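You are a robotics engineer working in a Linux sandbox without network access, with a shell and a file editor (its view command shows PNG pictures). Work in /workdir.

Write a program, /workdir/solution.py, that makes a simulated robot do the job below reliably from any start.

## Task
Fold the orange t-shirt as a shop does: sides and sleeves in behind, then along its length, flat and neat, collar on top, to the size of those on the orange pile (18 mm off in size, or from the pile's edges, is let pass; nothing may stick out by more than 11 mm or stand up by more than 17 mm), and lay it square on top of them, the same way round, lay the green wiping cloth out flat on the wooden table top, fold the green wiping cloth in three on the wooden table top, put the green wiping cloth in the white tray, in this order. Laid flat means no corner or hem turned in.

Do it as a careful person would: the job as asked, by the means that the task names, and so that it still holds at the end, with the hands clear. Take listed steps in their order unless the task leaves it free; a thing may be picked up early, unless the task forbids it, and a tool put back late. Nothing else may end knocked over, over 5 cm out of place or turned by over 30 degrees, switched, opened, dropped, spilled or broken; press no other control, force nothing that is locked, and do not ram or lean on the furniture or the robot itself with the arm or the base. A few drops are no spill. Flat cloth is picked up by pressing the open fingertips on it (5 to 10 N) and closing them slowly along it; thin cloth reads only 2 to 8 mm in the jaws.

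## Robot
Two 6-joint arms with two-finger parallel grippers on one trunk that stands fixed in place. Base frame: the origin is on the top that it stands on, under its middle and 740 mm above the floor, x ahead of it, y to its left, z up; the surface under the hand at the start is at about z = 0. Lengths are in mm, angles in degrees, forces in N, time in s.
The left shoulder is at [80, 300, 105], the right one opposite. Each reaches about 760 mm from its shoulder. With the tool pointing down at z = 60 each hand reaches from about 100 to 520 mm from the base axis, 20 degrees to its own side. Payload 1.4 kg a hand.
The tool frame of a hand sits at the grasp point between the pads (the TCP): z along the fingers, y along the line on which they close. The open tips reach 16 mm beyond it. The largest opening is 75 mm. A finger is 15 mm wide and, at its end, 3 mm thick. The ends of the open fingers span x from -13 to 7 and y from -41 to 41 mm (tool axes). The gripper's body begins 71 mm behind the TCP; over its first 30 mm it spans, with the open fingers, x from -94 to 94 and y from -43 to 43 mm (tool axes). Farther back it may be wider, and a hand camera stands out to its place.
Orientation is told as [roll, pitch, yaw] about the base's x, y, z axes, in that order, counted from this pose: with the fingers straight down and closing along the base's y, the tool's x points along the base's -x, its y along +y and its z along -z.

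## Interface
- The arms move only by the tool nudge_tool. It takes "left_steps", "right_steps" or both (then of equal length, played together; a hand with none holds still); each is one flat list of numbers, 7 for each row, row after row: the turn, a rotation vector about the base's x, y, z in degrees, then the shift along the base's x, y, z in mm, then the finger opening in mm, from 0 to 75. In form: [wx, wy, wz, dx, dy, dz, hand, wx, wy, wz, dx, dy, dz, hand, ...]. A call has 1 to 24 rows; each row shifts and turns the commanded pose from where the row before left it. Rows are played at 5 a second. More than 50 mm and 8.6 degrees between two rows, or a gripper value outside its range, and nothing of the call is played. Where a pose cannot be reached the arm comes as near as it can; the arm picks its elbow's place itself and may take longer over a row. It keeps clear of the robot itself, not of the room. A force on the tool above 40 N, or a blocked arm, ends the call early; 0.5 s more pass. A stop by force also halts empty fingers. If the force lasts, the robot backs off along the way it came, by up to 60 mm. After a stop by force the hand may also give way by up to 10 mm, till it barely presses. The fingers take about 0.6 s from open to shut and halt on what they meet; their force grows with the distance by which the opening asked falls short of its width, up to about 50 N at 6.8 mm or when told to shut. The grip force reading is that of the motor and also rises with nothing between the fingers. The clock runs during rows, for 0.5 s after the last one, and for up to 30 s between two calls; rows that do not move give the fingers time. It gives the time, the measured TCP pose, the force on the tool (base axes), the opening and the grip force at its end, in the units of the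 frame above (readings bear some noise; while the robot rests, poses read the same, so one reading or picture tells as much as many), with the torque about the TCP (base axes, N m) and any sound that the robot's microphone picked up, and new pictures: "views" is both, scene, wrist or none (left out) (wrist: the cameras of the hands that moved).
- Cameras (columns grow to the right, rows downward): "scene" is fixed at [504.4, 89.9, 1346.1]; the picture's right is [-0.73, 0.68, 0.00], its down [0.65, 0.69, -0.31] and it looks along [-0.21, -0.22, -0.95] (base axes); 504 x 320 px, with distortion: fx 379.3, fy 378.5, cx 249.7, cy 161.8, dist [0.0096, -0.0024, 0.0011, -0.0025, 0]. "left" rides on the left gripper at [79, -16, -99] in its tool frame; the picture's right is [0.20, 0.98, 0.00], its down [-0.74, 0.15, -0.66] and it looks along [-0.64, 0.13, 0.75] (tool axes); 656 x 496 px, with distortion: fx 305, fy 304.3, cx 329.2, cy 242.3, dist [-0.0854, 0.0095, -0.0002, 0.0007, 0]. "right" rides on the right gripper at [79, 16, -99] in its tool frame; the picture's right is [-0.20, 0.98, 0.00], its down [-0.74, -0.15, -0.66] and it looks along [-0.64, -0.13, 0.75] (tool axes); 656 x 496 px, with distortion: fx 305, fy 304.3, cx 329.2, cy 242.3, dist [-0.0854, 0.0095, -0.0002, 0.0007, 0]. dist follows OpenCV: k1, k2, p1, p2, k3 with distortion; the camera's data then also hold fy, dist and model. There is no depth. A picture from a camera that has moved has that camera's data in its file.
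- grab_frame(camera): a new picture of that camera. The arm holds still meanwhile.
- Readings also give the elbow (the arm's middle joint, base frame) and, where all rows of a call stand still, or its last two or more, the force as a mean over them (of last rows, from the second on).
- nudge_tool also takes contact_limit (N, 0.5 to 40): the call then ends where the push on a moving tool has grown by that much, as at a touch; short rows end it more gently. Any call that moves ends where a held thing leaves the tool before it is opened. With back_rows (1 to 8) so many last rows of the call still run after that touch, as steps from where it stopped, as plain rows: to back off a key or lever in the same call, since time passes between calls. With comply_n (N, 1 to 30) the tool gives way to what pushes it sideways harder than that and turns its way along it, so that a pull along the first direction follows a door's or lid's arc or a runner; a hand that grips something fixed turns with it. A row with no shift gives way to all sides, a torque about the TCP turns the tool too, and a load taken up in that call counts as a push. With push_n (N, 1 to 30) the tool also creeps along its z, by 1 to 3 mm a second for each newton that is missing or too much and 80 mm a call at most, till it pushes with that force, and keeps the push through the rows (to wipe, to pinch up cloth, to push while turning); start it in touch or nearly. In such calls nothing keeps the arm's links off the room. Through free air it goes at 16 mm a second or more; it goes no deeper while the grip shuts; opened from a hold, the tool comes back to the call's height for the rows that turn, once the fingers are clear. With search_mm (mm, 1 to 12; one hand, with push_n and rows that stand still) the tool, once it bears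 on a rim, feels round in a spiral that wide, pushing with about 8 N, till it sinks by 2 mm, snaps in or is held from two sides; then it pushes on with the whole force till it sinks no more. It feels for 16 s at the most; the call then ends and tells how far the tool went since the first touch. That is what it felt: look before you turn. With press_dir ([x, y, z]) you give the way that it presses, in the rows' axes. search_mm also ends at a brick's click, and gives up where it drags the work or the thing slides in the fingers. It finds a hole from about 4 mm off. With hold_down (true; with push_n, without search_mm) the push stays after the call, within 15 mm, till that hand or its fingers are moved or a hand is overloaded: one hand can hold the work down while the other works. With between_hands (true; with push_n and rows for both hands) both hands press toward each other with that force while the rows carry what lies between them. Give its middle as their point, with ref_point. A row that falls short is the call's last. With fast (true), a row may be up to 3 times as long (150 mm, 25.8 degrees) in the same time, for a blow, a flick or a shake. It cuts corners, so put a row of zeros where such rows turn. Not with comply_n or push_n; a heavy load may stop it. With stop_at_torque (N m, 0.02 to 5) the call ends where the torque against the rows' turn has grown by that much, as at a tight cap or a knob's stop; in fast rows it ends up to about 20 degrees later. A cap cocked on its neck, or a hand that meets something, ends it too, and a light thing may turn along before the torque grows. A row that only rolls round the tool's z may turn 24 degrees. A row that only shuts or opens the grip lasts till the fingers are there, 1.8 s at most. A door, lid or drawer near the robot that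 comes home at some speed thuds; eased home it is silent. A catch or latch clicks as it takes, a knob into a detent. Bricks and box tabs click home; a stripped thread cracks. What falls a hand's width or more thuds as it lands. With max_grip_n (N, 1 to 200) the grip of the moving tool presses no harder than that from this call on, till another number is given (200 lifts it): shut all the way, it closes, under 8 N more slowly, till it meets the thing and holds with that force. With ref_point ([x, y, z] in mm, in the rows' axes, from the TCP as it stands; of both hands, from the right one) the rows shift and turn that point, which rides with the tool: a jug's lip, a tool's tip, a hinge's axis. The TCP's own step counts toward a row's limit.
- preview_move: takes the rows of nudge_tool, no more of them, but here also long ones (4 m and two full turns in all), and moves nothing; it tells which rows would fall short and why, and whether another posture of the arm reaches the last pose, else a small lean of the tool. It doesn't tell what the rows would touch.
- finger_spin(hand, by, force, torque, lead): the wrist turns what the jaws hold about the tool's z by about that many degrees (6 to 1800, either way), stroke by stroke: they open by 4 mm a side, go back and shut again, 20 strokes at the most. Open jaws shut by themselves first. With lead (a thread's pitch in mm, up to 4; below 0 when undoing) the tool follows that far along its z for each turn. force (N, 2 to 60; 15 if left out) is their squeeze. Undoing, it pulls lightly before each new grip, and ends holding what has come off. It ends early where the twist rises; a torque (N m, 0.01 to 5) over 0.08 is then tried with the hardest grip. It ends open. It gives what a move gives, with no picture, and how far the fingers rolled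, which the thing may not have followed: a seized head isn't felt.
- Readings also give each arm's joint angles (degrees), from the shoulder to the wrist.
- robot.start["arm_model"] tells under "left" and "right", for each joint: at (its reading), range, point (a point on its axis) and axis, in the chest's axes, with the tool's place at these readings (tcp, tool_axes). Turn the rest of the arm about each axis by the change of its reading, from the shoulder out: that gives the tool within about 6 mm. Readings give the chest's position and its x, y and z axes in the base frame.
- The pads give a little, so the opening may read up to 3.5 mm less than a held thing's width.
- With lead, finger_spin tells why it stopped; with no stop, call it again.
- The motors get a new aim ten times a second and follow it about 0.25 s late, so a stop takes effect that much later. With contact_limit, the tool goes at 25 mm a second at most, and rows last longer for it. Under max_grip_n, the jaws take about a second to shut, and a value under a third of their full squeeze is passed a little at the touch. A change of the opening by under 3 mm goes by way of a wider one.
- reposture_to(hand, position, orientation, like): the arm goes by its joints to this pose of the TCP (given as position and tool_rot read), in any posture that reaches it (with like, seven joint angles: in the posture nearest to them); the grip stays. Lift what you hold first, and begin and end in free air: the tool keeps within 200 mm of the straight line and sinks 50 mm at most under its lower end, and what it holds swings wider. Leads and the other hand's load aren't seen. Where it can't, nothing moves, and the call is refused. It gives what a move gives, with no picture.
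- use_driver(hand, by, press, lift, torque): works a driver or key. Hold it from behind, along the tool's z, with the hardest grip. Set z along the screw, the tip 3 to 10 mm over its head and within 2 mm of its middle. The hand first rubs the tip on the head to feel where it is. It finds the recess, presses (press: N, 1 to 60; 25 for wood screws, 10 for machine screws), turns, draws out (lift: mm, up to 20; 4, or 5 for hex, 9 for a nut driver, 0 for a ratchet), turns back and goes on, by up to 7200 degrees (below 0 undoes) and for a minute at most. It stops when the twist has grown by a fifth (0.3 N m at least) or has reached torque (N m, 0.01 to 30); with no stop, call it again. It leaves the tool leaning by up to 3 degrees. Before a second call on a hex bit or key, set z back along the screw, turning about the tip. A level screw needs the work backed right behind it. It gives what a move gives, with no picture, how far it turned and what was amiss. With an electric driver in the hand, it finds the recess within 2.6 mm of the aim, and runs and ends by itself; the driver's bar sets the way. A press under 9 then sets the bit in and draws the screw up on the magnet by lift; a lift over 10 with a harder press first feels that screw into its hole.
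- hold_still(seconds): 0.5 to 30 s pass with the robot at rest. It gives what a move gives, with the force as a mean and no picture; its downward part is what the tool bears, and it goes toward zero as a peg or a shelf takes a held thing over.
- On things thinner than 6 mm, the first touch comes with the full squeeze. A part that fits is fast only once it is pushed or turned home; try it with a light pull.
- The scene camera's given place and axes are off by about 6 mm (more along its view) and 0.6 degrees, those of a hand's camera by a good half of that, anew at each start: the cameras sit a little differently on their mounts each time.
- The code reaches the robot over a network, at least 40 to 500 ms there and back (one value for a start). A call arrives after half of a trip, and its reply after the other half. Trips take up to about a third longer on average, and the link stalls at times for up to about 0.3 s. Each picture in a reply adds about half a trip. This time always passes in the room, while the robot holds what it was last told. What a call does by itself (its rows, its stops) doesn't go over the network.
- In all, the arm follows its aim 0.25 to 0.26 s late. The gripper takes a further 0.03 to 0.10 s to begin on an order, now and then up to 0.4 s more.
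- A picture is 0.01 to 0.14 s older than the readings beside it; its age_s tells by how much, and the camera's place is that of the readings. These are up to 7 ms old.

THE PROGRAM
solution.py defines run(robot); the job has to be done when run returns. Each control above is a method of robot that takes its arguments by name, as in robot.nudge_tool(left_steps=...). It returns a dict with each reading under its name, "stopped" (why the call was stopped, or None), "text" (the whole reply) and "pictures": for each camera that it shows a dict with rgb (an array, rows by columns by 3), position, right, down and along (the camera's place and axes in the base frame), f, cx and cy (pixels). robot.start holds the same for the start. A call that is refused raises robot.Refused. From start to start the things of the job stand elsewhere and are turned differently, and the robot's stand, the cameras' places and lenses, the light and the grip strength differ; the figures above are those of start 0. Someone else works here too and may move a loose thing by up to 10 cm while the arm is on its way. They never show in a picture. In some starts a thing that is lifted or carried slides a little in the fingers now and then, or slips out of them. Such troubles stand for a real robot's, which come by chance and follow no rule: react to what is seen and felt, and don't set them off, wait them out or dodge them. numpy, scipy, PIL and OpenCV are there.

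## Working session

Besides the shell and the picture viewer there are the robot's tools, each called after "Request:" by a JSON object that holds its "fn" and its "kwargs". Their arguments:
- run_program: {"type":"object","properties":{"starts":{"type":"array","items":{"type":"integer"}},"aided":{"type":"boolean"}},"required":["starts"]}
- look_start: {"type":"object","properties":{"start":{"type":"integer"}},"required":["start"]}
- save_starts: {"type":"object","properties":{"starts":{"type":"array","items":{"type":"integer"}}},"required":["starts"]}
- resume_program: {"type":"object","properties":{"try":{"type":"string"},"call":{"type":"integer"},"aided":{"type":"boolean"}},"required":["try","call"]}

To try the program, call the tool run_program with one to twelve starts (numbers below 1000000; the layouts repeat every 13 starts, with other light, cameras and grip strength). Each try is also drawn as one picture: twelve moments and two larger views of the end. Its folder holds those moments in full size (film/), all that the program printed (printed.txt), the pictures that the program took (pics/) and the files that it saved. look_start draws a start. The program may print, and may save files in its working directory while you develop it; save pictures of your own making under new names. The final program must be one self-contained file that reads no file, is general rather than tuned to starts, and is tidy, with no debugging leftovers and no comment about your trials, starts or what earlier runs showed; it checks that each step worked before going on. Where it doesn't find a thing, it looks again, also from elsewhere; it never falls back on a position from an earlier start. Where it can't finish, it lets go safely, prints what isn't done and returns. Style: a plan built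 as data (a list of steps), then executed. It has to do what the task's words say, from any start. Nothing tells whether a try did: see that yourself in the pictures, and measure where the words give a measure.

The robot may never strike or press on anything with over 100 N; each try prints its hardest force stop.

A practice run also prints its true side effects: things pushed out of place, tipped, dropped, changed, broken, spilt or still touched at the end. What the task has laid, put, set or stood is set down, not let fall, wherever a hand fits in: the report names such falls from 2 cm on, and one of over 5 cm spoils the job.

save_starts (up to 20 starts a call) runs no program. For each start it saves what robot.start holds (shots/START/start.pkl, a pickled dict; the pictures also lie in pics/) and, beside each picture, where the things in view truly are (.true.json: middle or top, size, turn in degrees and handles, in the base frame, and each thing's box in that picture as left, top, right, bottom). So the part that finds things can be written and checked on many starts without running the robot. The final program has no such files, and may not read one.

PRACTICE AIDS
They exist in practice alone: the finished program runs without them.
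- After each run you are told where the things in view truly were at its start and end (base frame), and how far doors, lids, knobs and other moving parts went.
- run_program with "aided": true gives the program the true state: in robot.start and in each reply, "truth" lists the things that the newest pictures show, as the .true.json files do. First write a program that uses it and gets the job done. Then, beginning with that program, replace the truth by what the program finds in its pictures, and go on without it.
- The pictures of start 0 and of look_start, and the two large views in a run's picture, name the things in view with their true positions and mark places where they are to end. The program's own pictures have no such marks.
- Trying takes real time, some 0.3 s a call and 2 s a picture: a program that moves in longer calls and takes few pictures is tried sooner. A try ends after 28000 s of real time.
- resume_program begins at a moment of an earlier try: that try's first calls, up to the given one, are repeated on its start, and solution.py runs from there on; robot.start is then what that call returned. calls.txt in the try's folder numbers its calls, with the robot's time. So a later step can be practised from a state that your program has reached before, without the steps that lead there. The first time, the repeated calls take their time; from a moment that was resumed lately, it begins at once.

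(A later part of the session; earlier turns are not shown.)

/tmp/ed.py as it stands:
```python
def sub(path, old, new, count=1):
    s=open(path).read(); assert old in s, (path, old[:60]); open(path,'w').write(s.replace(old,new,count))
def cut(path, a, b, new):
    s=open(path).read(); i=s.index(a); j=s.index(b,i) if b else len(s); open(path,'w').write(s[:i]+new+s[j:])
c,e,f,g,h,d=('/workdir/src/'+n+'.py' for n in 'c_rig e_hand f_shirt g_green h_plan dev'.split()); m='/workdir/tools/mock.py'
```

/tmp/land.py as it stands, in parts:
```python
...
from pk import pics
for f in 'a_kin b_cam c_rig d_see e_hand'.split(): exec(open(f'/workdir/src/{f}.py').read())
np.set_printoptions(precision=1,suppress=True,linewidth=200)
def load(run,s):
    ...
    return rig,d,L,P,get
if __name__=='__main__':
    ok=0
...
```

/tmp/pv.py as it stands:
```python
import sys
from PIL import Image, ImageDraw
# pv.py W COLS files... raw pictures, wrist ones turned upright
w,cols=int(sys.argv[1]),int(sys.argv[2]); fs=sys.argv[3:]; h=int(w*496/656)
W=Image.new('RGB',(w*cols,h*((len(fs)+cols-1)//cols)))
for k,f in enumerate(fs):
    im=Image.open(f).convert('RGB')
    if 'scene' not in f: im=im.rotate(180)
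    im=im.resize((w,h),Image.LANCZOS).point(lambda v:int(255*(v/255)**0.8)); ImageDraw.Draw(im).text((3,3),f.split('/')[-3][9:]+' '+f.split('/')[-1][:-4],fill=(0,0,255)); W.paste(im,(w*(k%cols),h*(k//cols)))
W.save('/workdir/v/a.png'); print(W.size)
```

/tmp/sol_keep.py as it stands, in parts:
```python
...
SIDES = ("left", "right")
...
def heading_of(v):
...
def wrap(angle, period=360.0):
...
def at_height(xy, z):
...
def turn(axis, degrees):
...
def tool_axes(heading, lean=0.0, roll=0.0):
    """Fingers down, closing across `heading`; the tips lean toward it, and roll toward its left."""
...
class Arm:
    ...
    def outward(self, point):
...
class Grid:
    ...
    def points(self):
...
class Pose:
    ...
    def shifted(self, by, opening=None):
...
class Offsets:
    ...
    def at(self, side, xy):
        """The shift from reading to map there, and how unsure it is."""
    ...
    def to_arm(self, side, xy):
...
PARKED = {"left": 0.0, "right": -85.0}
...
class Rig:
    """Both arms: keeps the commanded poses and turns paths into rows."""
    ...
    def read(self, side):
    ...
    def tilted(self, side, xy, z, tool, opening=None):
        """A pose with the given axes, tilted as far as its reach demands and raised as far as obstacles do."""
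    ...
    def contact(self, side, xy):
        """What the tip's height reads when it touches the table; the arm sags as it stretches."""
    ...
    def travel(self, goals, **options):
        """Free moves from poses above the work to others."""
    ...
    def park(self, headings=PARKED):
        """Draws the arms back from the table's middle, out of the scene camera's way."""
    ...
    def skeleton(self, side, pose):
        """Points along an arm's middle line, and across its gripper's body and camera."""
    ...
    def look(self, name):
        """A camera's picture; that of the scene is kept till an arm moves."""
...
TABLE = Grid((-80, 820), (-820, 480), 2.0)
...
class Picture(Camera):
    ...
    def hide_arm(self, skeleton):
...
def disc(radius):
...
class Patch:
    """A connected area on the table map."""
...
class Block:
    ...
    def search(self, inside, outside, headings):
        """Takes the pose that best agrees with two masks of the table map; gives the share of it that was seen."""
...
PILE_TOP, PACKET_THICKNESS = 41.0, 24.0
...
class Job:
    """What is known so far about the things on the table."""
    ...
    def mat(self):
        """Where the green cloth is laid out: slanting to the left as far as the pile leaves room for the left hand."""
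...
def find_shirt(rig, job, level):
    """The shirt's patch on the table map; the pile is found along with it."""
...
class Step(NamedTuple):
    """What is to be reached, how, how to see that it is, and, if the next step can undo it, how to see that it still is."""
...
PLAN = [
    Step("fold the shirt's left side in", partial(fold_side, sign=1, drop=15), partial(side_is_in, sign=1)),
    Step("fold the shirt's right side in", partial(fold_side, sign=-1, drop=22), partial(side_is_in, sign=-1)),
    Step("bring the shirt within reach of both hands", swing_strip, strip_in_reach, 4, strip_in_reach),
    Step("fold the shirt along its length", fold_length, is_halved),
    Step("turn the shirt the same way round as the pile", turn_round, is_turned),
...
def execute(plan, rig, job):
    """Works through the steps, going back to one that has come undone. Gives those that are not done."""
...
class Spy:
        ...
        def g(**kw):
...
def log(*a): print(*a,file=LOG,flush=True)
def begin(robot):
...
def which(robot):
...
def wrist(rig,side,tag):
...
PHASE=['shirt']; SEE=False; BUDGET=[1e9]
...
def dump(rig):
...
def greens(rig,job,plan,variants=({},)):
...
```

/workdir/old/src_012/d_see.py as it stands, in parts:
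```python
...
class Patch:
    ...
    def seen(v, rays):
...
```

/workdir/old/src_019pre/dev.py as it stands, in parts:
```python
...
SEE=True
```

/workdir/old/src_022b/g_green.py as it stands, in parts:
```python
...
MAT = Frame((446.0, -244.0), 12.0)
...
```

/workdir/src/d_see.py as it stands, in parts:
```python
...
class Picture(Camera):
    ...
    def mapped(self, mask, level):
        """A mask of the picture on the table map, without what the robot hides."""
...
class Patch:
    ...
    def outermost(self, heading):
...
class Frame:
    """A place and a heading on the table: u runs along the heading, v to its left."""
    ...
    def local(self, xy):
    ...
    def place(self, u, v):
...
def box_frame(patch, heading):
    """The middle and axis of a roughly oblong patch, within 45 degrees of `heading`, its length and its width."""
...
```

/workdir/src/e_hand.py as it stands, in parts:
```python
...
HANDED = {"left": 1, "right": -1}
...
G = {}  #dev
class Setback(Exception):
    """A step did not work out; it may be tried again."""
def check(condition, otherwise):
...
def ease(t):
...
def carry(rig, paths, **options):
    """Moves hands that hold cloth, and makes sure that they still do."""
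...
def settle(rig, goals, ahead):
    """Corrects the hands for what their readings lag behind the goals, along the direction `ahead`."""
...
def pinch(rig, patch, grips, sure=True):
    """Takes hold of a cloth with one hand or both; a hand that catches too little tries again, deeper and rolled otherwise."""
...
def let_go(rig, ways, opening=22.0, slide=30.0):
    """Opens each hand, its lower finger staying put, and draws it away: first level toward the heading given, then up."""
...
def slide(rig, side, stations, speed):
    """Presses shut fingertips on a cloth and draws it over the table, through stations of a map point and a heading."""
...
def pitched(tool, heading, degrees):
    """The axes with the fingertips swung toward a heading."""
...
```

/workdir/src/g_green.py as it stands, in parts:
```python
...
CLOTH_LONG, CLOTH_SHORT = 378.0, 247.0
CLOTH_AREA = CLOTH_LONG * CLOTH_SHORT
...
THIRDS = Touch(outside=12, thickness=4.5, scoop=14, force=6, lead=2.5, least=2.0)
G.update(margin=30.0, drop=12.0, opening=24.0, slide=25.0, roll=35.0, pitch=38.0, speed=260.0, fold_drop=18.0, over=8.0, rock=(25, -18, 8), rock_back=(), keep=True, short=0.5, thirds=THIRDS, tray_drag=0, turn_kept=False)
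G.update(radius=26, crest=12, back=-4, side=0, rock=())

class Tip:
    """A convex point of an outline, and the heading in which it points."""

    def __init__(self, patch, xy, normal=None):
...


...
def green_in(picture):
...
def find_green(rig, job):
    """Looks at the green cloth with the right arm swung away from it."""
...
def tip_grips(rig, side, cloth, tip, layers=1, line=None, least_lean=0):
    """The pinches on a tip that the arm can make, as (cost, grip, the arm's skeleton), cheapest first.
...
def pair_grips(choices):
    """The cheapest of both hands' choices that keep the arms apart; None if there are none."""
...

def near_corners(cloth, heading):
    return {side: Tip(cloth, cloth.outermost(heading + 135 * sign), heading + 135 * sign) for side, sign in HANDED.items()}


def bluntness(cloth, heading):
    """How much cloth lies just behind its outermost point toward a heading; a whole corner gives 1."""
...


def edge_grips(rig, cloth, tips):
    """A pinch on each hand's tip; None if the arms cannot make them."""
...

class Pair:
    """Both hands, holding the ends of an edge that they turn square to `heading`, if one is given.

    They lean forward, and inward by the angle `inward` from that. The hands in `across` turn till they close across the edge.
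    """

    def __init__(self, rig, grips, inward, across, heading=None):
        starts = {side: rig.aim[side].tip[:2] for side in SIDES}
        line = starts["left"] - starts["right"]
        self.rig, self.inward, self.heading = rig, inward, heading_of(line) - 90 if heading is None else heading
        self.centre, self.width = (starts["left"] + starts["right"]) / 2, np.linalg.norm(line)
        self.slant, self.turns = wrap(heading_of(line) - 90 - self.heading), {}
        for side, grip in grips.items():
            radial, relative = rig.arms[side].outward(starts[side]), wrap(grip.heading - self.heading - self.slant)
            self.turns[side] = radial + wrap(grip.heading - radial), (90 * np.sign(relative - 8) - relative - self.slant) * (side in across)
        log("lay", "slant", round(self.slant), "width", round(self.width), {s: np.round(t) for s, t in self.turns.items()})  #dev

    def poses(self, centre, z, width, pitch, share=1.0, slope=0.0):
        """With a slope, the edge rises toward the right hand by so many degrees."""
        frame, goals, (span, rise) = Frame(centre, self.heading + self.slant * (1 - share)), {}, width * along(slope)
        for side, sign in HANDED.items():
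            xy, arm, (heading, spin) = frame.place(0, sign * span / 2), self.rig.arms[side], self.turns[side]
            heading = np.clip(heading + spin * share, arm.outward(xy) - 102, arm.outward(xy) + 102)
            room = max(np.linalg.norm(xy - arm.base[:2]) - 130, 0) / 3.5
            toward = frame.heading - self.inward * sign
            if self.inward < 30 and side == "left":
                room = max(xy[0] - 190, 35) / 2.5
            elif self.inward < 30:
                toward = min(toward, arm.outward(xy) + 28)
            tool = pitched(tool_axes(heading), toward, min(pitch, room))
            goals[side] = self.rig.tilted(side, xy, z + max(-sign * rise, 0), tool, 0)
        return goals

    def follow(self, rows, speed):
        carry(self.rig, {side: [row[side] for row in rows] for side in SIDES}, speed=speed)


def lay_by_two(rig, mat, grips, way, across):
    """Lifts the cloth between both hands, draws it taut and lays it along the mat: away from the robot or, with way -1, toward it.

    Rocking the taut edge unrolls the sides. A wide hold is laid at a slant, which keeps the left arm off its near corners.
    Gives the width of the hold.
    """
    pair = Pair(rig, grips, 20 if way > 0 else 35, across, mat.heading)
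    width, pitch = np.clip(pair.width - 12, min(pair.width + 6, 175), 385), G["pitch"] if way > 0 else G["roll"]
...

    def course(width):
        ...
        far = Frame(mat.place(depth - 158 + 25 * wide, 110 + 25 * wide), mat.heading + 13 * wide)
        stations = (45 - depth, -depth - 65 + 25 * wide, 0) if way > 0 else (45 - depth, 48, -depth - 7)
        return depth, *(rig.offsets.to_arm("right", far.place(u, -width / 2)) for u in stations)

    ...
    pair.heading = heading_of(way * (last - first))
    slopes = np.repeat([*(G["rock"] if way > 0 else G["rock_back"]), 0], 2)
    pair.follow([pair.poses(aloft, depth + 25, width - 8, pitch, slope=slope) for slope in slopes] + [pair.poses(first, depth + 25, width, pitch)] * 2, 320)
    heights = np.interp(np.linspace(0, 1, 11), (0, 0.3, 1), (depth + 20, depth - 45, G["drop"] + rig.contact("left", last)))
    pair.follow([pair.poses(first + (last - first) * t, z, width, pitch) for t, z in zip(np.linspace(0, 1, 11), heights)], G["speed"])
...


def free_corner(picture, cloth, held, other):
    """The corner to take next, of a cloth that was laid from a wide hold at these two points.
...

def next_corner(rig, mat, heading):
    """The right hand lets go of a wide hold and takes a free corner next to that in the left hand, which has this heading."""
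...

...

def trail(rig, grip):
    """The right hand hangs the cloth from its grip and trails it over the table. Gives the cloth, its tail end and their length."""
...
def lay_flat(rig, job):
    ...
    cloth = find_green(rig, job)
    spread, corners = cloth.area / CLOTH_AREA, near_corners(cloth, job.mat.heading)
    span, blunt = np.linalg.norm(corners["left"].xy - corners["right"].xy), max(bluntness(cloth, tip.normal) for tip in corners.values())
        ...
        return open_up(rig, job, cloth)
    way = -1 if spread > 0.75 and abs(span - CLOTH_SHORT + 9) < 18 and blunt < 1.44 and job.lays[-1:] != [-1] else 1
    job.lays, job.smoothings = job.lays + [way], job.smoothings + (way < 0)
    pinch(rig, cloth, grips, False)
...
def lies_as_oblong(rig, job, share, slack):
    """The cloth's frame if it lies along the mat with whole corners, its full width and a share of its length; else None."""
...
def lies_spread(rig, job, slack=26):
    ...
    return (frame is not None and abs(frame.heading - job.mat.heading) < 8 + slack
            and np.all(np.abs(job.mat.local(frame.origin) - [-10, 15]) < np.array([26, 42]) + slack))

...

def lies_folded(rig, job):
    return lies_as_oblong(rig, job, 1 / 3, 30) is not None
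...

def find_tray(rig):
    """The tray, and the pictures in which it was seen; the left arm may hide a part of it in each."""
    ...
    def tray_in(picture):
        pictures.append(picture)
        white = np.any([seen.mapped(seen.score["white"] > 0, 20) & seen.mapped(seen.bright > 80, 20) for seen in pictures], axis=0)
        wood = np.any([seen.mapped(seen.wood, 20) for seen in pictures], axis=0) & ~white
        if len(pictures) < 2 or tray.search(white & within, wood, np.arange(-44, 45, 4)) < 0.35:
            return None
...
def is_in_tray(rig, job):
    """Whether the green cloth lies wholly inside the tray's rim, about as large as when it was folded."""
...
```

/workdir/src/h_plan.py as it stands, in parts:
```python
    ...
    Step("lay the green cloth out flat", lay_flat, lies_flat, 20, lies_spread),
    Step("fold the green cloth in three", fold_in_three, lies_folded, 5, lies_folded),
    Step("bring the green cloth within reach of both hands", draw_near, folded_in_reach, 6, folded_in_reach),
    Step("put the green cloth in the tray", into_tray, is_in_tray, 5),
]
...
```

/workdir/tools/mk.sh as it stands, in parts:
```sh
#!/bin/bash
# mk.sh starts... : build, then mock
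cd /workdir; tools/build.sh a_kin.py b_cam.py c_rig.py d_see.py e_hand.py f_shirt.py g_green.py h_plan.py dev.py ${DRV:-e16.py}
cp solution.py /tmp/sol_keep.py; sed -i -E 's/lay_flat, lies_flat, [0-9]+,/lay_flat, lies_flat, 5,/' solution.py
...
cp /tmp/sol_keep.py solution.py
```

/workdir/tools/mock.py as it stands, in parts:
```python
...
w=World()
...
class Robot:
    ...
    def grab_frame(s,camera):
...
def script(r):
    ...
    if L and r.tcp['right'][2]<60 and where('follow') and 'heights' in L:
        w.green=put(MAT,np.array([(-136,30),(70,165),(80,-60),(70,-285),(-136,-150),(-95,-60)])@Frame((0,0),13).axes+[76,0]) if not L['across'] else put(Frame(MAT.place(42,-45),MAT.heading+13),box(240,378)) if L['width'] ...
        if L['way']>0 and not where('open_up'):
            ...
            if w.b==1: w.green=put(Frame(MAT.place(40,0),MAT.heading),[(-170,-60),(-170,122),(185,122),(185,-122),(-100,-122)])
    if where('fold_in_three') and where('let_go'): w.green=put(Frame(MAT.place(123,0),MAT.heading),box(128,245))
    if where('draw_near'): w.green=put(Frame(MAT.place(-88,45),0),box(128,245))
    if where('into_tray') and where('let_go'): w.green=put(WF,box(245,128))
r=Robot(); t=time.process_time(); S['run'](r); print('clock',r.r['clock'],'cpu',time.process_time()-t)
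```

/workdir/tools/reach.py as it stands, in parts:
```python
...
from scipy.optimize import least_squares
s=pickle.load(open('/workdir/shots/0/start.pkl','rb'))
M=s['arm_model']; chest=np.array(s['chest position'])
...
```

```bash
cd /workdir && cat > /tmp/e2.py <<'E'
exec(open('/tmp/ed.py').read())
cut(g,"G.update(margin","\n\nclass Tip:","""G.update(margin=30.0, drop=12.0, opening=24.0, slide=25.0, roll=35.0, pitch=38.0, speed=260.0, thirds=THIRDS, tray_drag=0)
G.update(radius=26, side=8, allow=5, arc=0.85, fold_drop=14, out=(135, 25, -45), home=(35, 45, -90), fold_open=24, fold_slide=30, second=-1)
""")
cut(g,"def near_corners","def bluntness",'''def end_corners(cloth, heading, way=1):
    """Each hand's corner at the near end or, with way -1, at the far one."""
    normals = {side: heading + sign * (90 + 45 * way) for side, sign in HANDED.items()}
    return {side: Tip(cloth, cloth.outermost(normal), normal) for side, normal in normals.items()}


''')
cut(g,"class Pair:","    def follow",'''class Pair:
    """Both hands, holding the ends of an edge that they turn square to `heading`, if one is given.

    They lean forward, and inward by the angle `inward` from that. The hands in `across` turn till they stand at the angle given
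    there to that heading, or half a turn from it; the others keep their angle to the edge.
    """

    def __init__(self, rig, grips, inward, across, heading=None):
        self.starts = {side: rig.aim[side] for side in SIDES}
        left, right = (self.starts[side].tip[:2] for side in SIDES)
        self.rig, self.inward, self.heading = rig, inward, heading_of(left - right) - 90 if heading is None else heading
        self.centre, self.width = (left + right) / 2, np.linalg.norm(left - right)
        self.slant, self.turns = wrap(heading_of(left - right) - 90 - self.heading), {}
        for side, grip in grips.items():
            radial, relative = rig.arms[side].outward(self.starts[side].tip), wrap(grip.heading - self.heading - self.slant)
            first, angle = radial + wrap(grip.heading - radial), across.get(side, relative)
            spins = [wrap(angle + half - relative) - self.slant for half in (0, 180)[:1 + (side in across)]]
            self.turns[side] = first, min(spins, key=lambda spin: abs(spin + self.slant) + 2 * max(abs(first + spin + 25 * (side == "left")) - 96, 0))
        log("lay", "slant", round(self.slant), "width", round(self.width), {s: np.round(t) for s, t in self.turns.items()})  #dev

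    def poses(self, centre, z, width, pitch, share=1.0):
        """The hands' poses when they have made that share of their turn."""
        frame, goals = Frame(centre, self.heading + self.slant * (1 - share)), {}
        for side, sign in HANDED.items():
            xy, arm, (heading, spin) = frame.place(0, sign * width / 2), self.rig.arms[side], self.turns[side]
            heading = np.clip(heading + spin * share, arm.outward(xy) - 102, arm.outward(xy) + 102)
            room = max(np.linalg.norm(xy - arm.base[:2]) - 130, 0) / 3.5
            toward = frame.heading - self.inward * sign
            if self.inward < 30 and side == "left":
                room = max(xy[0] - 190, 35) / 2.5
            elif self.inward < 30:
                toward = min(toward, arm.outward(xy) + 28)
            goal = Pose(at_height(xy, z), pitched(tool_axes(heading), toward, min(pitch, room)), 0)
            goals[side] = self.rig.tilted(side, xy, z, self.starts[side].toward(goal, min(1.8 * share, 1)).tool, 0)
        return goals

''')
sub(g,"""
    Rocking the taut edge unrolls the sides. A wide hold""","""
    A wide hold""")
sub(g,"""    pair = Pair(rig, grips, 20 if way > 0 else 35, across, mat.heading)""","""    pair = Pair(rig, grips, 20 if way > 0 else 35, dict.fromkeys(across, -90), mat.heading)""")
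cut(g,"    slopes = np.repeat","    heights =","""    pair.follow([pair.poses(aloft, depth + 25, width - 8, pitch)] * 2 + [pair.poses(first, depth + 25, width, pitch)] * 2, 320)
""")
sub(g,"(45 - depth, 48, -depth - 7)","(45 - depth, 33, -depth - 22)")
cut(g,"def next_corner","def trail",'''def next_corner(rig, mat):
    """The right hand lets go of a wide hold and takes a free corner next to that in the left hand, leaning as far as it must."""
    held, other = (rig.read(side).tip[:2] + rig.offsets.at(side, rig.read(side).tip)[0] for side in SIDES)
    let_go(rig, {"right": mat.heading - 50}, G["opening"], G["slide"])
    rig.park({"right": PARKED["right"]})
    carry(rig, {"left": [rig.tilted("left", rig.aim["left"].tip[:2], rig.aim["left"].tip[2], tool_axes(-35), 0)]})
    picture = rig.look("scene")
    cloth = green_in(picture)
    check(cloth is not None, "the green cloth is not in sight")
    log("next", held, round(cloth.area / CLOTH_AREA, 2), other)  #dev
    tip = free_corner(picture, cloth, held, other)
    for lean in (0, 15, 24, 33):
        grips = pair_grips({"left": [(0, None, rig.skeleton("left", rig.aim["left"]))],
                            "right": tip_grips(rig, "right", cloth, tip, 1, heading_of(held - tip.xy), lean)})
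        if grips:
            log("took", tip.xy.round().tolist(), lean)  #dev
            pinch(rig, cloth, {"right": grips["right"]}, False)
            return grips["right"]
    raise Setback("the green cloth's free corner is out of reach")


def lay_out(rig, mat, grips, way, across):
    """Lays the cloth from both grips, and again from the next corner as long as the hold is a wide one."""
    for again in (True, True, True, False):
        if lay_by_two(rig, mat, grips, way, across) < 275 or not again:
            break
        grips["right"], way, across = next_corner(rig, mat), 1, ["right"]
    let_go(rig, {side: mat.heading + sign * (50 if way > 0 else 150) for side, sign in HANDED.items()}, G["opening"], G["slide"])


''')
sub(g,"near_corners(cloth, job.mat.heading)","end_corners(cloth, job.mat.heading)")
sub(g,"""    way = -1 if spread > 0.75 and abs(span - CLOTH_SHORT + 9) < 18 and blunt < 1.44 and job.lays[-1:] != [-1] else 1
""","""    whole = abs(span - CLOTH_SHORT + 9) < 18 and blunt < 1.44
    usable = spread > 0.85 and abs(span - CLOTH_SHORT + 9) < 36 and job.lays[-2:] == [1, 1]
    way = -1 if spread > 0.75 and (whole or usable) and job.lays[-1:] != [-1] else 1
""")
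sub(g,"job.mat.local(frame.origin) - [-10, 15]","job.mat.local(frame.origin) - [-15, 15]")
cut(g,"def lies_folded","def find_tray",'''def lies_folded(rig, job, share):
    return lies_as_oblong(rig, job, share, 30) is not None


def folded_in_reach(rig, job, share):
    frame = lies_as_oblong(rig, job, share, 30)
    if frame is None:
        return False
    left, right = (np.linalg.norm(frame.place(33 - share * CLOTH_LONG / 2, 100 * sign) - rig.arms[side].base[:2]) for side, sign in HANDED.items())
    return left < 535 and right > 190


def fold_over(rig, job, way, share):
    """Both hands turn a share of the cloth's length over: its near end away from the robot or, with way -1, its far end toward it."""
    cloth = find_green(rig, job)
    frame, length, _ = box_frame(cloth, job.mat.heading)
    grips = edge_grips(rig, cloth, end_corners(cloth, frame.heading, way))
    check(grips, "the green cloth's corners are out of reach")
    pinch(rig, cloth, grips, False)
    inward, pitch, angle = G["out"] if way > 0 else G["home"]
    pair = Pair(rig, grips, inward, {"left": angle, "right": -90})
    radii = {side: (share - 0.5) * length - way * frame.local(grip.jaws)[0] - G["allow"] for side, grip in grips.items()}
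    radius, ahead = np.mean(list(radii.values())), way * frame.axes[0]
    log("radii", {s: round(r) for s, r in radii.items()})  #dev

    def poses(t):
        centre = pair.centre + 2 * radius * ease(t) * ahead
        z = rig.contact("left", centre) + 8 + (G["fold_drop"] - 8) * t + G["arc"] * radius * math.sin(math.pi * t)
        return {side: pose.shifted(at_height(2 * (radii[side] - radius) * ease(t) * ahead, 0))
                for side, pose in pair.poses(centre, z, pair.width + 8 * min(3 * t, 1), pitch * t, ease(t)).items()}

    pair.follow([poses(t) for t in np.linspace(0, 1, 11)[1:]], 150)
    settle(rig, poses(1), frame.heading)
    [wrist(rig, s, "flaid") for s in SIDES]  #dev
    let_go(rig, {side: heading_of(ahead) + 25 * way * sign for side, sign in HANDED.items()}, G["fold_open"], G["fold_slide"])
    [wrist(rig, s, "ffreed") for s in SIDES]  #dev


def draw_near(rig, job):
    """Presses on the folded cloth's near edge and tows it toward the robot."""
    frame, length, _ = box_frame(find_green(rig, job), job.mat.heading)
    start, end = frame.place(26 - length / 2, 0), job.mat.place(-176, 28)
    slide(rig, "right", [(start + (end - start) * t, frame.heading) for t in np.linspace(0, 1, 7)], 150)


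''')
sub(g,"""        wood = np.any([seen.mapped(seen.wood, 20) for seen in pictures], axis=0) & ~white
""","""        wood = np.any([seen.mapped(seen.wood, 20) for seen in pictures], axis=0) & ~white
""")
cut(h,'''    Step("fold the green cloth in three"''','''    Step("put the green''','''    Step("fold the green cloth's near third in", partial(fold_over, way=1, share=1 / 3), partial(lies_folded, share=2 / 3), 5, partial(lies_folded, share=2 / 3)),
    Step("bring the green cloth's far end within reach", draw_near, partial(folded_in_reach, share=2 / 3), 6, partial(folded_in_reach, share=2 / 3)),
    Step("fold the green cloth's far third in", partial(fold_over, way=-1, share=1 / 2), partial(lies_folded, share=1 / 3), 5, partial(lies_folded, share=1 / 3)),
    Step("bring the green cloth within reach of both hands", draw_near, partial(folded_in_reach, share=1 / 3), 6, partial(folded_in_reach, share=1 / 3)),
''')
sub(m,"""    if where('fold_in_three') and where('let_go'): w.green=put(Frame(MAT.place(123,0),MAT.heading),box(128,245))
    if where('draw_near'): w.green=put(Frame(MAT.place(-88,45),0),box(128,245))
""","""    L=where('fold_over')
    if L and where('let_go'): w.gl=L['length']*(1-L['share']); w.green=put(Frame(L['frame'].place(L['way']*L['length']*L['share']/2,0),MAT.heading),box(w.gl,245))
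    L=where('draw_near')
    if L: w.green=put(Frame(Frame(L['end'],MAT.heading-2).place(w.gl/2-26+6,0),MAT.heading-2),box(w.gl,245))
""")
sub(m,"else put(MAT,box(376,246))","else put(Frame(MAT.place(-8,10),MAT.heading),box(376,246))")
E
python3 /tmp/e2.py; sed -n '/^class Block/,/^class Sighting/p' src/d_see.py
cat > src/e17.py <<'E'


def run(robot):
    global SEE
    if robot.start['clock']>0:
        robot.start['pictures']={c:robot.grab_frame(camera=c)['pictures'][c] for c in ('scene','left','right')}
    rig=begin(robot); n=which(robot); job=Job(); BUDGET[0]=1150
    plan=PLAN[6:]
    if robot.start['clock']>0:
        job.pile.pose=np.array({7:(574,187,4),9:(502,145,9),1:(523,164,10)}[n],float); rig.obstacles[job.pile]=PILE_TOP+40; job.green_at=job.mat.origin; PHASE[0]='green'
        #RESUME
        log('ROUND',0,G); log('LEFT',[s.aim for s in execute(plan[1:5],rig,job)]); rig.park(); rig.look('scene')
        rig.travel({'right':rig.pose('right',(300,-230),130,10,75,lean=20)}); wrist(rig,'right','fend')
        return
    W=[{}]
    find_shirt(rig,job,3); dump(rig); rig.obstacles[job.pile]=PILE_TOP+40
    greens(rig,job,plan,[W[n%len(W)]])
E
sed -i 's/DRV:-e16/DRV:-e17/' tools/mk.sh; PAT='!!|SETBACK|LEFT|radii|STEP (fold|bring)|took' tools/mk.sh 3 7
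```

```text
class Block:
    """An upright prism on the table whose outline is known and whose pose (x, y, heading) is sought."""

    doubt = np.array([25.0, 25.0, 8.0])

    def __init__(self, colour, half_outline, foot, level):
        half = np.array(half_outline, float)
        self.colour, self.foot, self.level = colour, foot, level
        self.shape, self.pose = np.vstack([half, half[::-1] * [1, -1]]), None
        self.length, self.width = np.ptp(self.shape, axis=0)

    @property
    def frame(self):
        return Frame(self.pose[:2], self.pose[2])

    def distance(self, xy, eye, pose):
        """How far points on the top's level lie outside the prism as it looks from the eye."""
        frame = Frame(pose[:2], pose[2])
        eye_xy = frame.local(eye[:2])
        foot = eye_xy + (self.shape - eye_xy) * (eye[2] - self.level) / (eye[2] - self.foot)
        sides = spatial.ConvexHull(np.vstack([self.shape, foot])).equations
        return (frame.local(xy) @ sides[:, :2].T + sides[:, 2]).max(axis=1)

    def search(self, inside, outside, headings):
        """Takes the pose that best agrees with two masks of the table map; gives the share of it that was seen."""
        evidence = (inside.astype(np.float32) - outside)[::2, ::2]
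        reach = int(np.linalg.norm(self.shape, axis=1).max() / (2 * TABLE.cell)) + 10
        best = -math.inf
        for heading in headings:
            cells = reach - (self.shape @ Frame((0, 0), heading).axes)[:, ::-1] / (2 * TABLE.cell)
            body = cv2.fillPoly(np.zeros((2 * reach + 1,) * 2, np.uint8), [np.round(cells).astype(np.int32)], 1)
            ring = cv2.dilate(body, disc(4)) - body
            votes = cv2.filter2D(evidence, -1, body - 0.5 * ring.astype(np.float32), borderType=cv2.BORDER_CONSTANT)
            row, col = np.unravel_index(np.argmax(votes), votes.shape)
            if votes[row, col] / body.sum() > best:
                best, self.pose = votes[row, col] / body.sum(), np.array([*TABLE.to_base([2 * col, 2 * row]), heading])
        return best


class Sighting:
built
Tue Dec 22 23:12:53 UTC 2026
Setback in the step 'fold the green cloth's far third in': the green cloth's corners are out of reach
Setback in the step 'fold the green cloth's far third in': the green cloth's corners are out of reach
Setback in the step 'fold the green cloth's far third in': the green cloth's corners are out of reach
Setback in the step 'fold the green cloth's far third in': the green cloth's corners are out of reach
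clock 152.59999999999994 cpu 6.101972134
took [391.0, -272.0] 0
   !! {'raised': [642.0, -149.0, 50.0]}
STEP fold the green cloth's near third in call 80 t 123.7
radii {'left': 90, 'right': 89}
   !! {'raised': [459.0, -156.0, 74.0]}
STEP bring the green cloth's far end within reach call 95 t 139.49999999999997
STEP fold the green cloth's far third in call 99 t 146.59999999999997
SETBACK the green cloth's corners are out of reach
STEP fold the green cloth's far third in call 104 t 152.59999999999994
SETBACK the green cloth's corners are out of reach
STEP fold the green cloth's far third in call 104 t 152.59999999999994
SETBACK the green cloth's corners are out of reach
STEP fold the green cloth's far third in call 104 t 152.59999999999994
SETBACK the green cloth's corners are out of reach
STEP fold the green cloth's far third in call 104 t 152.59999999999994
SETBACK the green cloth's corners are out of reach
LEFT ["fold the green cloth's far third in", 'bring the green cloth within reach of both hands', 'put the green cloth in the tray'] wall 6
clock 195.4 cpu 7.340274409
took [390.0, -248.0] 0
STEP fold the green cloth's near third in call 80 t 123.10000000000001
radii {'left': 90, 'right': 90}
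STEP bring the green cloth's far end within reach call 95 t 138.70000000000002
STEP fold the green cloth's far third in call 99 t 145.8
radii {'left': 93, 'right': 96}
LEFT [] wall 7
```

```bash
cd /workdir && cat > /tmp/an/landing.py <<'E'
exec(open('/tmp/land.py').read().split("if __name__")[0])
for f in 'f_shirt g_green'.split(): exec(open(f'/workdir/src/{f}.py').read())
log=lambda *a:None
class R: start=pickle.load(open('/workdir/shots/0/start.pkl','rb'))
PILES={0:(554,129,-7),1:(523,164,10),3:(515,91,1),4:(566,133,4),9:(502,145,9),11:(548,145,4),6:(524,190,-4)}
def rect(F,l,w):
    xy=TABLE.points(); loc=F.local(xy); return Patch((np.abs(loc[...,0])<l/2)&(np.abs(loc[...,1])<w/2),'green',3)
if __name__=='__main__':
  for n in (3,9,0,4):
    rig=Rig(R); job=Job(); job.pile.pose=np.array(PILES[n],float); rig.obstacles[job.pile]=81; M=job.mat
    print('layout',n,M.heading)
    for du,dv in ((-10,10),(-40,10),(-40,30),(-40,-15)):
        xy=M.place(du+25,dv+102); out=[]
        for ang in (-90,-60,-45,-30,-15,0):
            out.append('/'.join(str(round(rig.tilted('left',xy,22,pitched(tool_axes(M.heading+ang),M.heading-135,p),0).tip[2])) for p in (0,25)))
        print('  land',du,dv,xy.round(),out)
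    for un,vn in ((-202,28),(-225,28),(-225,55),(-235,55),(-235,80),(-250,80)):
        F=Frame(M.place(un+126,vn),M.heading); P=rect(F,252,247); C=end_corners(P,F.heading,-1); gr=edge_grips(rig,P,C)
        print('  far',un,vn,M.place(un+26,vn).round(),'rR',round(np.linalg.norm(F.place(-86,-100)-[60,-300])),[(round(c),round(g.heading)) for c,g,_ in tip_grips(rig,'left',P,C['left'],1,F.heading+90)],gr and [round(g.heading) for g in gr.values()])
E
python3 /tmp/an/landing.py
```

```text
layout 3 3.1285714285714334
  land -10 10 [ 459. -156.] ['65/90', '71/97', '44/73', '22/22', '22/22', '22/22']
  land -40 10 [ 429. -158.] ['34/84', '45/89', '22/30', '22/22', '22/22', '22/22']
  land -40 30 [ 428. -138.] ['41/78', '36/82', '22/52', '22/22', '22/22', '22/34']
  land -40 -15 [ 430. -183.] ['22/60', '22/58', '22/22', '22/22', '22/22', '22/22']
  far -202 28 [ 272. -251.] rR 237 [(69, -24), (81, -14)] [-24, -88]
  far -225 28 [ 250. -252.] rR 215 [(56, -36), (66, -26), (77, -16)] [-36, -88]
  far -225 55 [ 248. -225.] rR 209 [(65, -24), (75, -14), (88, -4)] [-24, -85]
  far -235 55 [ 238. -225.] rR 199 [(62, -25), (74, -15), (86, -5), (99, 5)] [-25, -85]
  far -235 80 [ 237. -201.] rR 196 [(83, -3), (97, 7), (116, 17)] [-3, -91]
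  far -250 80 [ 222. -201.] rR 181 [(79, -14), (80, -4), (91, 6), (110, 16)] [-14, -92]
layout 9 10.071428571428584
  land -10 10 [ 443. -136.] ['22/49', '22/47', '22/22', '22/22', '22/22', '22/22']
  land -40 10 [ 413. -141.] ['22/42', '22/22', '22/22', '22/22', '22/22', '22/22']
  land -40 30 [ 410. -122.] ['22/71', '22/22', '22/22', '22/22', '22/22', '22/22']
  land -40 -15 [ 417. -166.] ['22/22', '22/22', '22/22', '22/22', '22/22', '22/22']
  far -202 28 [ 269. -252.] rR 245 [(49, -34), (59, -24), (71, -14), (82, -4)] [-34, -84]
  far -225 28 [ 247. -256.] rR 224 [(43, -46), (46, -36), (55, -26), (67, -16), (78, -6), (92, 4)] [-46, -85]
  far -225 55 [ 242. -230.] rR 215 [(41, -44), (43, -34), (52, -24), (64, -14), (76, -4), (87, 6), (103, 16)] [-44, -82]
  far -235 55 [ 232. -232.] rR 205 [(39, -45), (42, -35), (52, -25), (63, -15), (73, -5), (86, 5), (100, 15)] [-45, -82]
  far -235 80 [ 228. -207.] rR 199 [(35, -43), (39, -33), (49, -23), (61, -13), (70, -3), (82, 7), (94, 17), (118, 27)] [-43, -78]
  far -250 80 [ 213. -210.] rR 184 [(32, -55), (35, -45), (38, -35), (48, -25), (57, -15), (67, -5), (78, 5), (90, 15), (112, 25)] [-55, -79]
layout 0 8.014285714285705
  land -10 10 [ 448. -142.] ['22/42', '22/22', '22/22', '22/22', '22/22', '22/22']
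  land -40 10 [ 418. -146.] ['22/22', '22/22', '22/22', '22/22', '22/22', '22/22']
  land -40 30 [ 415. -126.] ['22/40', '22/22', '22/22', '22/22', '22/22', '22/22']
  land -40 -15 [ 421. -171.] ['22/22', '22/22', '22/22', '22/22', '22/22', '22/22']
  far -202 28 [ 270. -252.] rR 243 [(43, -54), (46, -44), (51, -34), (63, -24), (74, -14), (86, -4)] [-54, -85]
  far -225 28 [ 247. -255.] rR 221 [(41, -56), (43, -46), (48, -36), (59, -26), (69, -16), (82, -6)] [-56, -86]
  far -225 55 [ 244. -228.] rR 213 [(39, -54), (42, -44), (47, -34), (56, -24), (68, -14), (80, -4), (91, 6)] [-54, -82]
  far -235 55 [ 234. -230.] rR 203 [(37, -55), (39, -45), (44, -35), (56, -25), (65, -15), (77, -5), (91, 5), (106, 15)] [-55, -83]
  far -235 80 [ 230. -205.] rR 198 [(33, -63), (35, -53), (38, -43), (43, -33), (53, -23), (65, -13), (74, -3), (86, 7), (102, 17)] [-63, -89]
  far -250 80 [ 215. -207.] rR 183 [(30, -64), (33, -54), (35, -44), (40, -34), (52, -24), (61, -14), (71, -4), (82, 6), (96, 16), (122, 26)] [-64, -80]
layout 4 8.52857142857144
  land -10 10 [ 446. -141.] ['22/56', '22/22', '22/22', '22/22', '22/22', '22/22']
  land -40 10 [ 417. -145.] ['22/40', '22/22', '22/22', '22/22', '22/22', '22/22']
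  land -40 30 [ 414. -125.] ['22/45', '22/22', '22/22', '22/22', '22/22', '22/22']
  land -40 -15 [ 420. -170.] ['22/22', '22/22', '22/22', '22/22', '22/22', '22/22']
  far -202 28 [ 270. -252.] rR 244 [(43, -54), (46, -44), (51, -34), (62, -24), (72, -14), (86, -4)] [-54, -85]
  far -225 28 [ 247. -255.] rR 222 [(38, -66), (41, -56), (43, -46), (47, -36), (59, -26), (68, -16), (82, -6)] [-66, -86]
  far -225 55 [ 243. -229.] rR 213 [(34, -64), (37, -54), (39, -44), (46, -34), (56, -24), (68, -14), (77, -4), (91, 6)] [-64, -82]
  far -235 55 [ 233. -230.] rR 204 [(32, -75), (34, -65), (37, -55), (39, -45), (44, -35), (55, -25), (65, -15), (76, -5), (88, 5), (105, 15)] [-75, -82]
  far -235 80 [ 230. -205.] rR 198 [(30, -73), (33, -63), (35, -53), (38, -43), (43, -33), (53, -23), (62, -13), (74, -3), (85, 7), (99, 17)] [-73, -79]
  far -250 80 [ 215. -208.] rR 184 [(28, -75), (30, -65), (31, -85), (33, -55), (35, -45), (40, -35), (49, -25), (61, -15), (70, -5), (82, 5), (95, 15), (118, 25)] [-75, -79]
```

```bash
cd /workdir && cat > /tmp/e3.py <<'E'
exec(open('/tmp/ed.py').read())
sub(g,"out=(135, 25, -45), home=(35, 45, -90)","out=(180, 0), home=(35, 45)")
sub(g,'''    inward, pitch, angle = G["out"] if way > 0 else G["home"]
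    pair = Pair(rig, grips, inward, {"left": angle, "right": -90})
''','''    inward, pitch = G["out"] if way > 0 else G["home"]
    landing = rig.offsets.to_arm("left", frame.place(way * ((2 * share - 0.5) * length - 36), 105))
    angle = min((-90, -60, -45, -30), key=lambda angle: round(rig.tilted("left", landing, 20, tool_axes(frame.heading + angle)).tip[2]))
    pair = Pair(rig, grips, inward, {"left": angle, "right": -90})
''')
cut(g,"def folded_in_reach","def fold_over",'''def folded_in_reach(rig, job, share):
    """Whether the left hand reaches the folded cloth's far end, and the right hand its near end."""
    frame = lies_as_oblong(rig, job, share, 30)
    if frame is None:
        return False
    left, right = (np.linalg.norm(frame.place(sign * (share * CLOTH_LONG / 2 - 35), 100 * sign) - rig.arms[side].base[:2]) for side, sign in HANDED.items())
    log("reach", round(left), round(right))  #dev
    return left < 605 and right > 188


''')
cut(g,"def draw_near","def find_tray",'''def draw_near(rig, job):
    """Presses on the folded cloth and tows it to the near end of the mat."""
    frame, length, _ = box_frame(find_green(rig, job), job.mat.heading)
    way = job.mat.place(-224, 42) - frame.place(-length / 2, 0)
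    start = frame.place(np.sign(way @ frame.axes[0]) * (length / 2 - 28), 0)
    slide(rig, "right", [(start + way * t, frame.heading) for t in np.linspace(0, 1, 7)], 150)


''')
sub(m,"Frame(Frame(L['end'],MAT.heading-2).place(w.gl/2-26+6,0),MAT.heading-2)","Frame(L['frame'].origin+L['way']*.95,MAT.heading-2)")
sub(g,'''        white = np.any([seen.mapped(seen.score["white"] > 0, 20) & seen.mapped(seen.bright > 80, 20) for seen in pictures], axis=0)
''','''        white = np.any([seen.mapped((seen.score["white"] > 0) & (seen.bright > 80), 20) for seen in pictures], axis=0)
        filled = ndimage.binary_closing(white, disc(5)) | picture.mapped(picture.score["green"] > 0, 20) & (xy[..., 1] > 90)
''')
sub(g,"""axis=0) & ~white
        if len(pictures) < 2 or tray.search(white & within, wood""","""axis=0) & ~white
        if len(pictures) < 2 or tray.search((white + 0.5 * (filled & ~white)) * within, wood""")
sub(g,"ndimage.binary_closing(white, disc(5)) | picture","picture")
E
python3 /tmp/e3.py;  PAT='!!|SETBACK|LEFT|radii|STEP (fold|bring)|took|reach' tools/mk.sh 3 7 9
cat > /tmp/an/tray7.py <<'E'
exec(open('/tmp/an/reach.py').read().split("if __name__=='__main__':\n  for")[0])
log=print
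for s,ns in ((7,(160,162)),(9,(140,142)),(6,(281,283)),(1,(128,130)),(11,(350,352))):
    rig,d,L,P,get=load('024',s); ps=[]
    for n in ns:
        p=get(n)[0]
        for sd in SIDES: p.hide_arm(rig.skeleton(sd,rig.read(sd)))
        ps.append(p)
    rig.views=lambda parking:iter(ps); job=Job(); job.tray=1
    print(s,is_in_tray(rig,job))
E
python3 /tmp/an/tray7.py
```

```text
built
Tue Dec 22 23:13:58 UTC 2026
clock 196.39999999999998 cpu 5.584524373
took [391.0, -272.0] 0
   !! {'raised': [642.0, -149.0, 50.0]}
STEP fold the green cloth's near third in call 80 t 123.7
radii {'left': 90, 'right': 89}
reach 697 366
STEP bring the green cloth's far end within reach call 95 t 139.49999999999997
reach 583 215
reach 583 215
STEP fold the green cloth's far third in call 99 t 146.59999999999997
radii {'left': 96, 'right': 95}
reach 506 214
reach 506 214
LEFT [] wall 5
clock 194.4 cpu 5.686654182
took [390.0, -248.0] 0
STEP fold the green cloth's near third in call 80 t 123.10000000000001
radii {'left': 90, 'right': 90}
reach 649 373
STEP bring the green cloth's far end within reach call 95 t 138.1
reach 547 226
reach 547 226
STEP fold the green cloth's far third in call 99 t 145.0
radii {'left': 97, 'right': 91}
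reach 492 222
reach 492 222
LEFT [] wall 6
clock 194.59999999999997 cpu 5.8595881720000005
took [392.0, -251.0] 0
STEP fold the green cloth's near third in call 80 t 123.30000000000003
radii {'left': 88, 'right': 92}
reach 660 370
STEP bring the green cloth's far end within reach call 95 t 138.29999999999998
reach 554 223
reach 554 223
STEP fold the green cloth's far third in call 99 t 145.2
radii {'left': 100, 'right': 92}
reach 493 220
reach 493 220
LEFT [] wall 6
not found the tray
beyond the tray 11 [284.2 218.7  -0.7] [1.09, 0.81]
7 False
not found the tray
beyond the tray 4 [245.4 231.9  -0.8] [1.12, 1.11]
9 True
not found the tray
beyond the tray -6 [252.1 278.7   0.1] [0.69, 0.82]
6 True
not found the tray
beyond the tray -8 [258.9 206.5   0.8] [1.03, 0.95]
1 True
not found the tray
beyond the tray -9 [284.9 217.7   0.1] [1.01, 1.01]
11 True
```

Request:
{"fn": "resume_program", "kwargs": {"try": "024_start7", "call": 108, "aided": true}}

```text
start 7: the program ran to its end; ended at 225 s after 44 calls; force stops 0; side effects: camp tee on the floor; picture: runs/025_start7/film.png
truly, at the start (base frame, mm): orange t-shirt middle [441.0, -249.0, 2.0], its own corners (two of the hem, then the upper outer ends) [[701.0, -67.0, 2.0], [701.0, -431.0, 3.0], [314.0, -524.0, 3.0], [314.0, 26.0, 3.0]], the middle of its top edge [217.0, -249.0, 2.0], 100% lying open; green wiping cloth middle [178.0, -642.0, 19.0], its own corners [[216.0, -750.0, 1.0], [147.0, -708.0, 1.0], [57.0, -626.0, 1.0], [262.0, -684.0, 1.0]], 28% lying open; wooden table top top [340.0, -159.0, 0.0], turned 90.0 degrees; wiper tray top [290.0, 226.0, 4.0], turned 90.0 degrees; white tray middle [290.0, 226.0, 13.0], turned 90.0 degrees; folded orange t-shirt middle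 [574.0, 187.0, 31.0], turned 94.0 degrees; folded orange t-shirt middle [573.0, 193.0, 10.0], turned 91.0 degrees
truly, at the end (base frame, mm): green wiping cloth middle [302.0, -239.0, 4.0], its own corners [[250.0, -119.0, 24.0], [277.0, -365.0, 23.0], [364.0, -358.0, 3.0], [343.0, -117.0, 3.0]], 35% lying open; wooden table top top [340.0, -159.0, 0.0], turned 90.0 degrees; wiper tray top [290.0, 226.0, 4.0], turned 90.0 degrees; white tray middle [290.0, 226.0, 13.0], turned 90.0 degrees; folded orange t-shirt middle [574.0, 187.0, 31.0], turned 94.0 degrees; folded orange t-shirt middle [573.0, 193.0, 10.0], turned 91.0 degrees
```

```bash
cd /workdir; grep -E "STEP|oblong|radii|reach|MISS|SETB|LEFT|lay slant|held |TRUTH" runs/025_start7/log.txt | cut -c1-220 | uniq; python3 /tmp/pv.py 400 4 runs/025_start7/w_*; cp v/a.png v/b.png;  python3 tools/tops.py 025 400 4 150,700,-520,30 7:0-99
```

```text
TRUTH 2 176.0 {'centre': [444.0, -238.0, 1.0], 'top_z': 10.0, 'own_corners': [[597.0, -68.0, 1.0], [659.0, -312.0, 1.0], [290.0, -406.0, 10.0], [230.0, -169.0, 7.0]], 'lies_open': 1.0}
oblong 0.67 30 [ 1.  -0.5] 14 379 244 [135.1   3.4   2.8   0.9   1.6]
STEP fold the green cloth's near third in call 2 t 176.0
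  9 held     t=186.2 |l [ 261.1 -177.8    8.5] err[-5.9 -0.8 -6. ] rot[0.3 0.9 0.3] F[-0.1  0.6 -1.3] w1.8 |r [ 303.7 -364.5   10.3] err[-8.1  0.5 -0.8] rot[-0.7  1.2  0.1] F[ 0.7  0.8 -1.1] w2.1 
lay slant 0 width 193 {'left': array([-79.,   2.]), 'right': array([-73.,  -4.])}
radii {'left': 84, 'right': 91}
TRUTH 18 195.4 {'centre': [483.0, -227.0, 2.0], 'top_z': 15.0, 'own_corners': [[593.0, -66.0, 1.0], [657.0, -310.0, 1.0], [526.0, -347.0, 3.0], [462.0, -108.0, 4.0]], 'lies_open': 0.68}
oblong 0.67 30 [63.1  3.1] 15 251 246 [ 3.1  1.3 -0.5  0.2  1.2]
reach 653 388
oblong 0.67 30 [63.1  3.1] 15 251 246 [ 3.1  1.3 -0.5  0.2  1.2]
STEP bring the green cloth's far end within reach call 18 t 195.4
TRUTH 22 202.8 {'centre': [343.0, -235.0, 3.0], 'top_z': 17.0, 'own_corners': [[482.0, -96.0, 1.0], [505.0, -345.0, 1.0], [362.0, -355.0, 3.0], [336.0, -120.0, 4.0]], 'lies_open': 0.68}
oblong 0.67 30 [-75.9  22. ] 5 258 244 [12.   3.2 -0.4  3.4  1.2]
reach 581 230
oblong 0.33 30 [-75.9  22. ] 5 258 244 [138.    3.2  -0.4   3.4   1.2]
oblong 0.67 30 [-75.9  22. ] 5 258 244 [12.   3.2 -0.4  3.4  1.2]
reach 581 230
STEP fold the green cloth's far third in call 22 t 202.8
 29 held     t=212.4 |l [ 456.7 -123.2   13.4] err[ 2.2 -4.  -2.1] rot[-0.8 -0.3  0.1] F[ 0.9 -0.4  1.5] w2.3 |r [ 467.5 -319.8    9.5] err[-2.8  0.3 -3.3] rot[-0.9  0.7  0.1] F[ 0.1  0.6 -0.4] w2.6 
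lay slant 0 width 202 {'left': array([-84.,  -1.]), 'right': array([-86.,   1.])}
radii {'left': 93, 'right': 89}
TRUTH 39 222.5 {'centre': [302.0, -239.0, 4.0], 'top_z': 24.0, 'own_corners': [[250.0, -119.0, 24.0], [277.0, -365.0, 23.0], [364.0, -358.0, 3.0], [343.0, -117.0, 3.0]], 'lies_open': 0.35}
oblong 0.33 30 [-133.4   29. ] 3 121 248 [ 8.6  0.7 -1.   1.5  2.5]
reach 519 232
LEFT []
(1600, 906)
(1600, 400)
```

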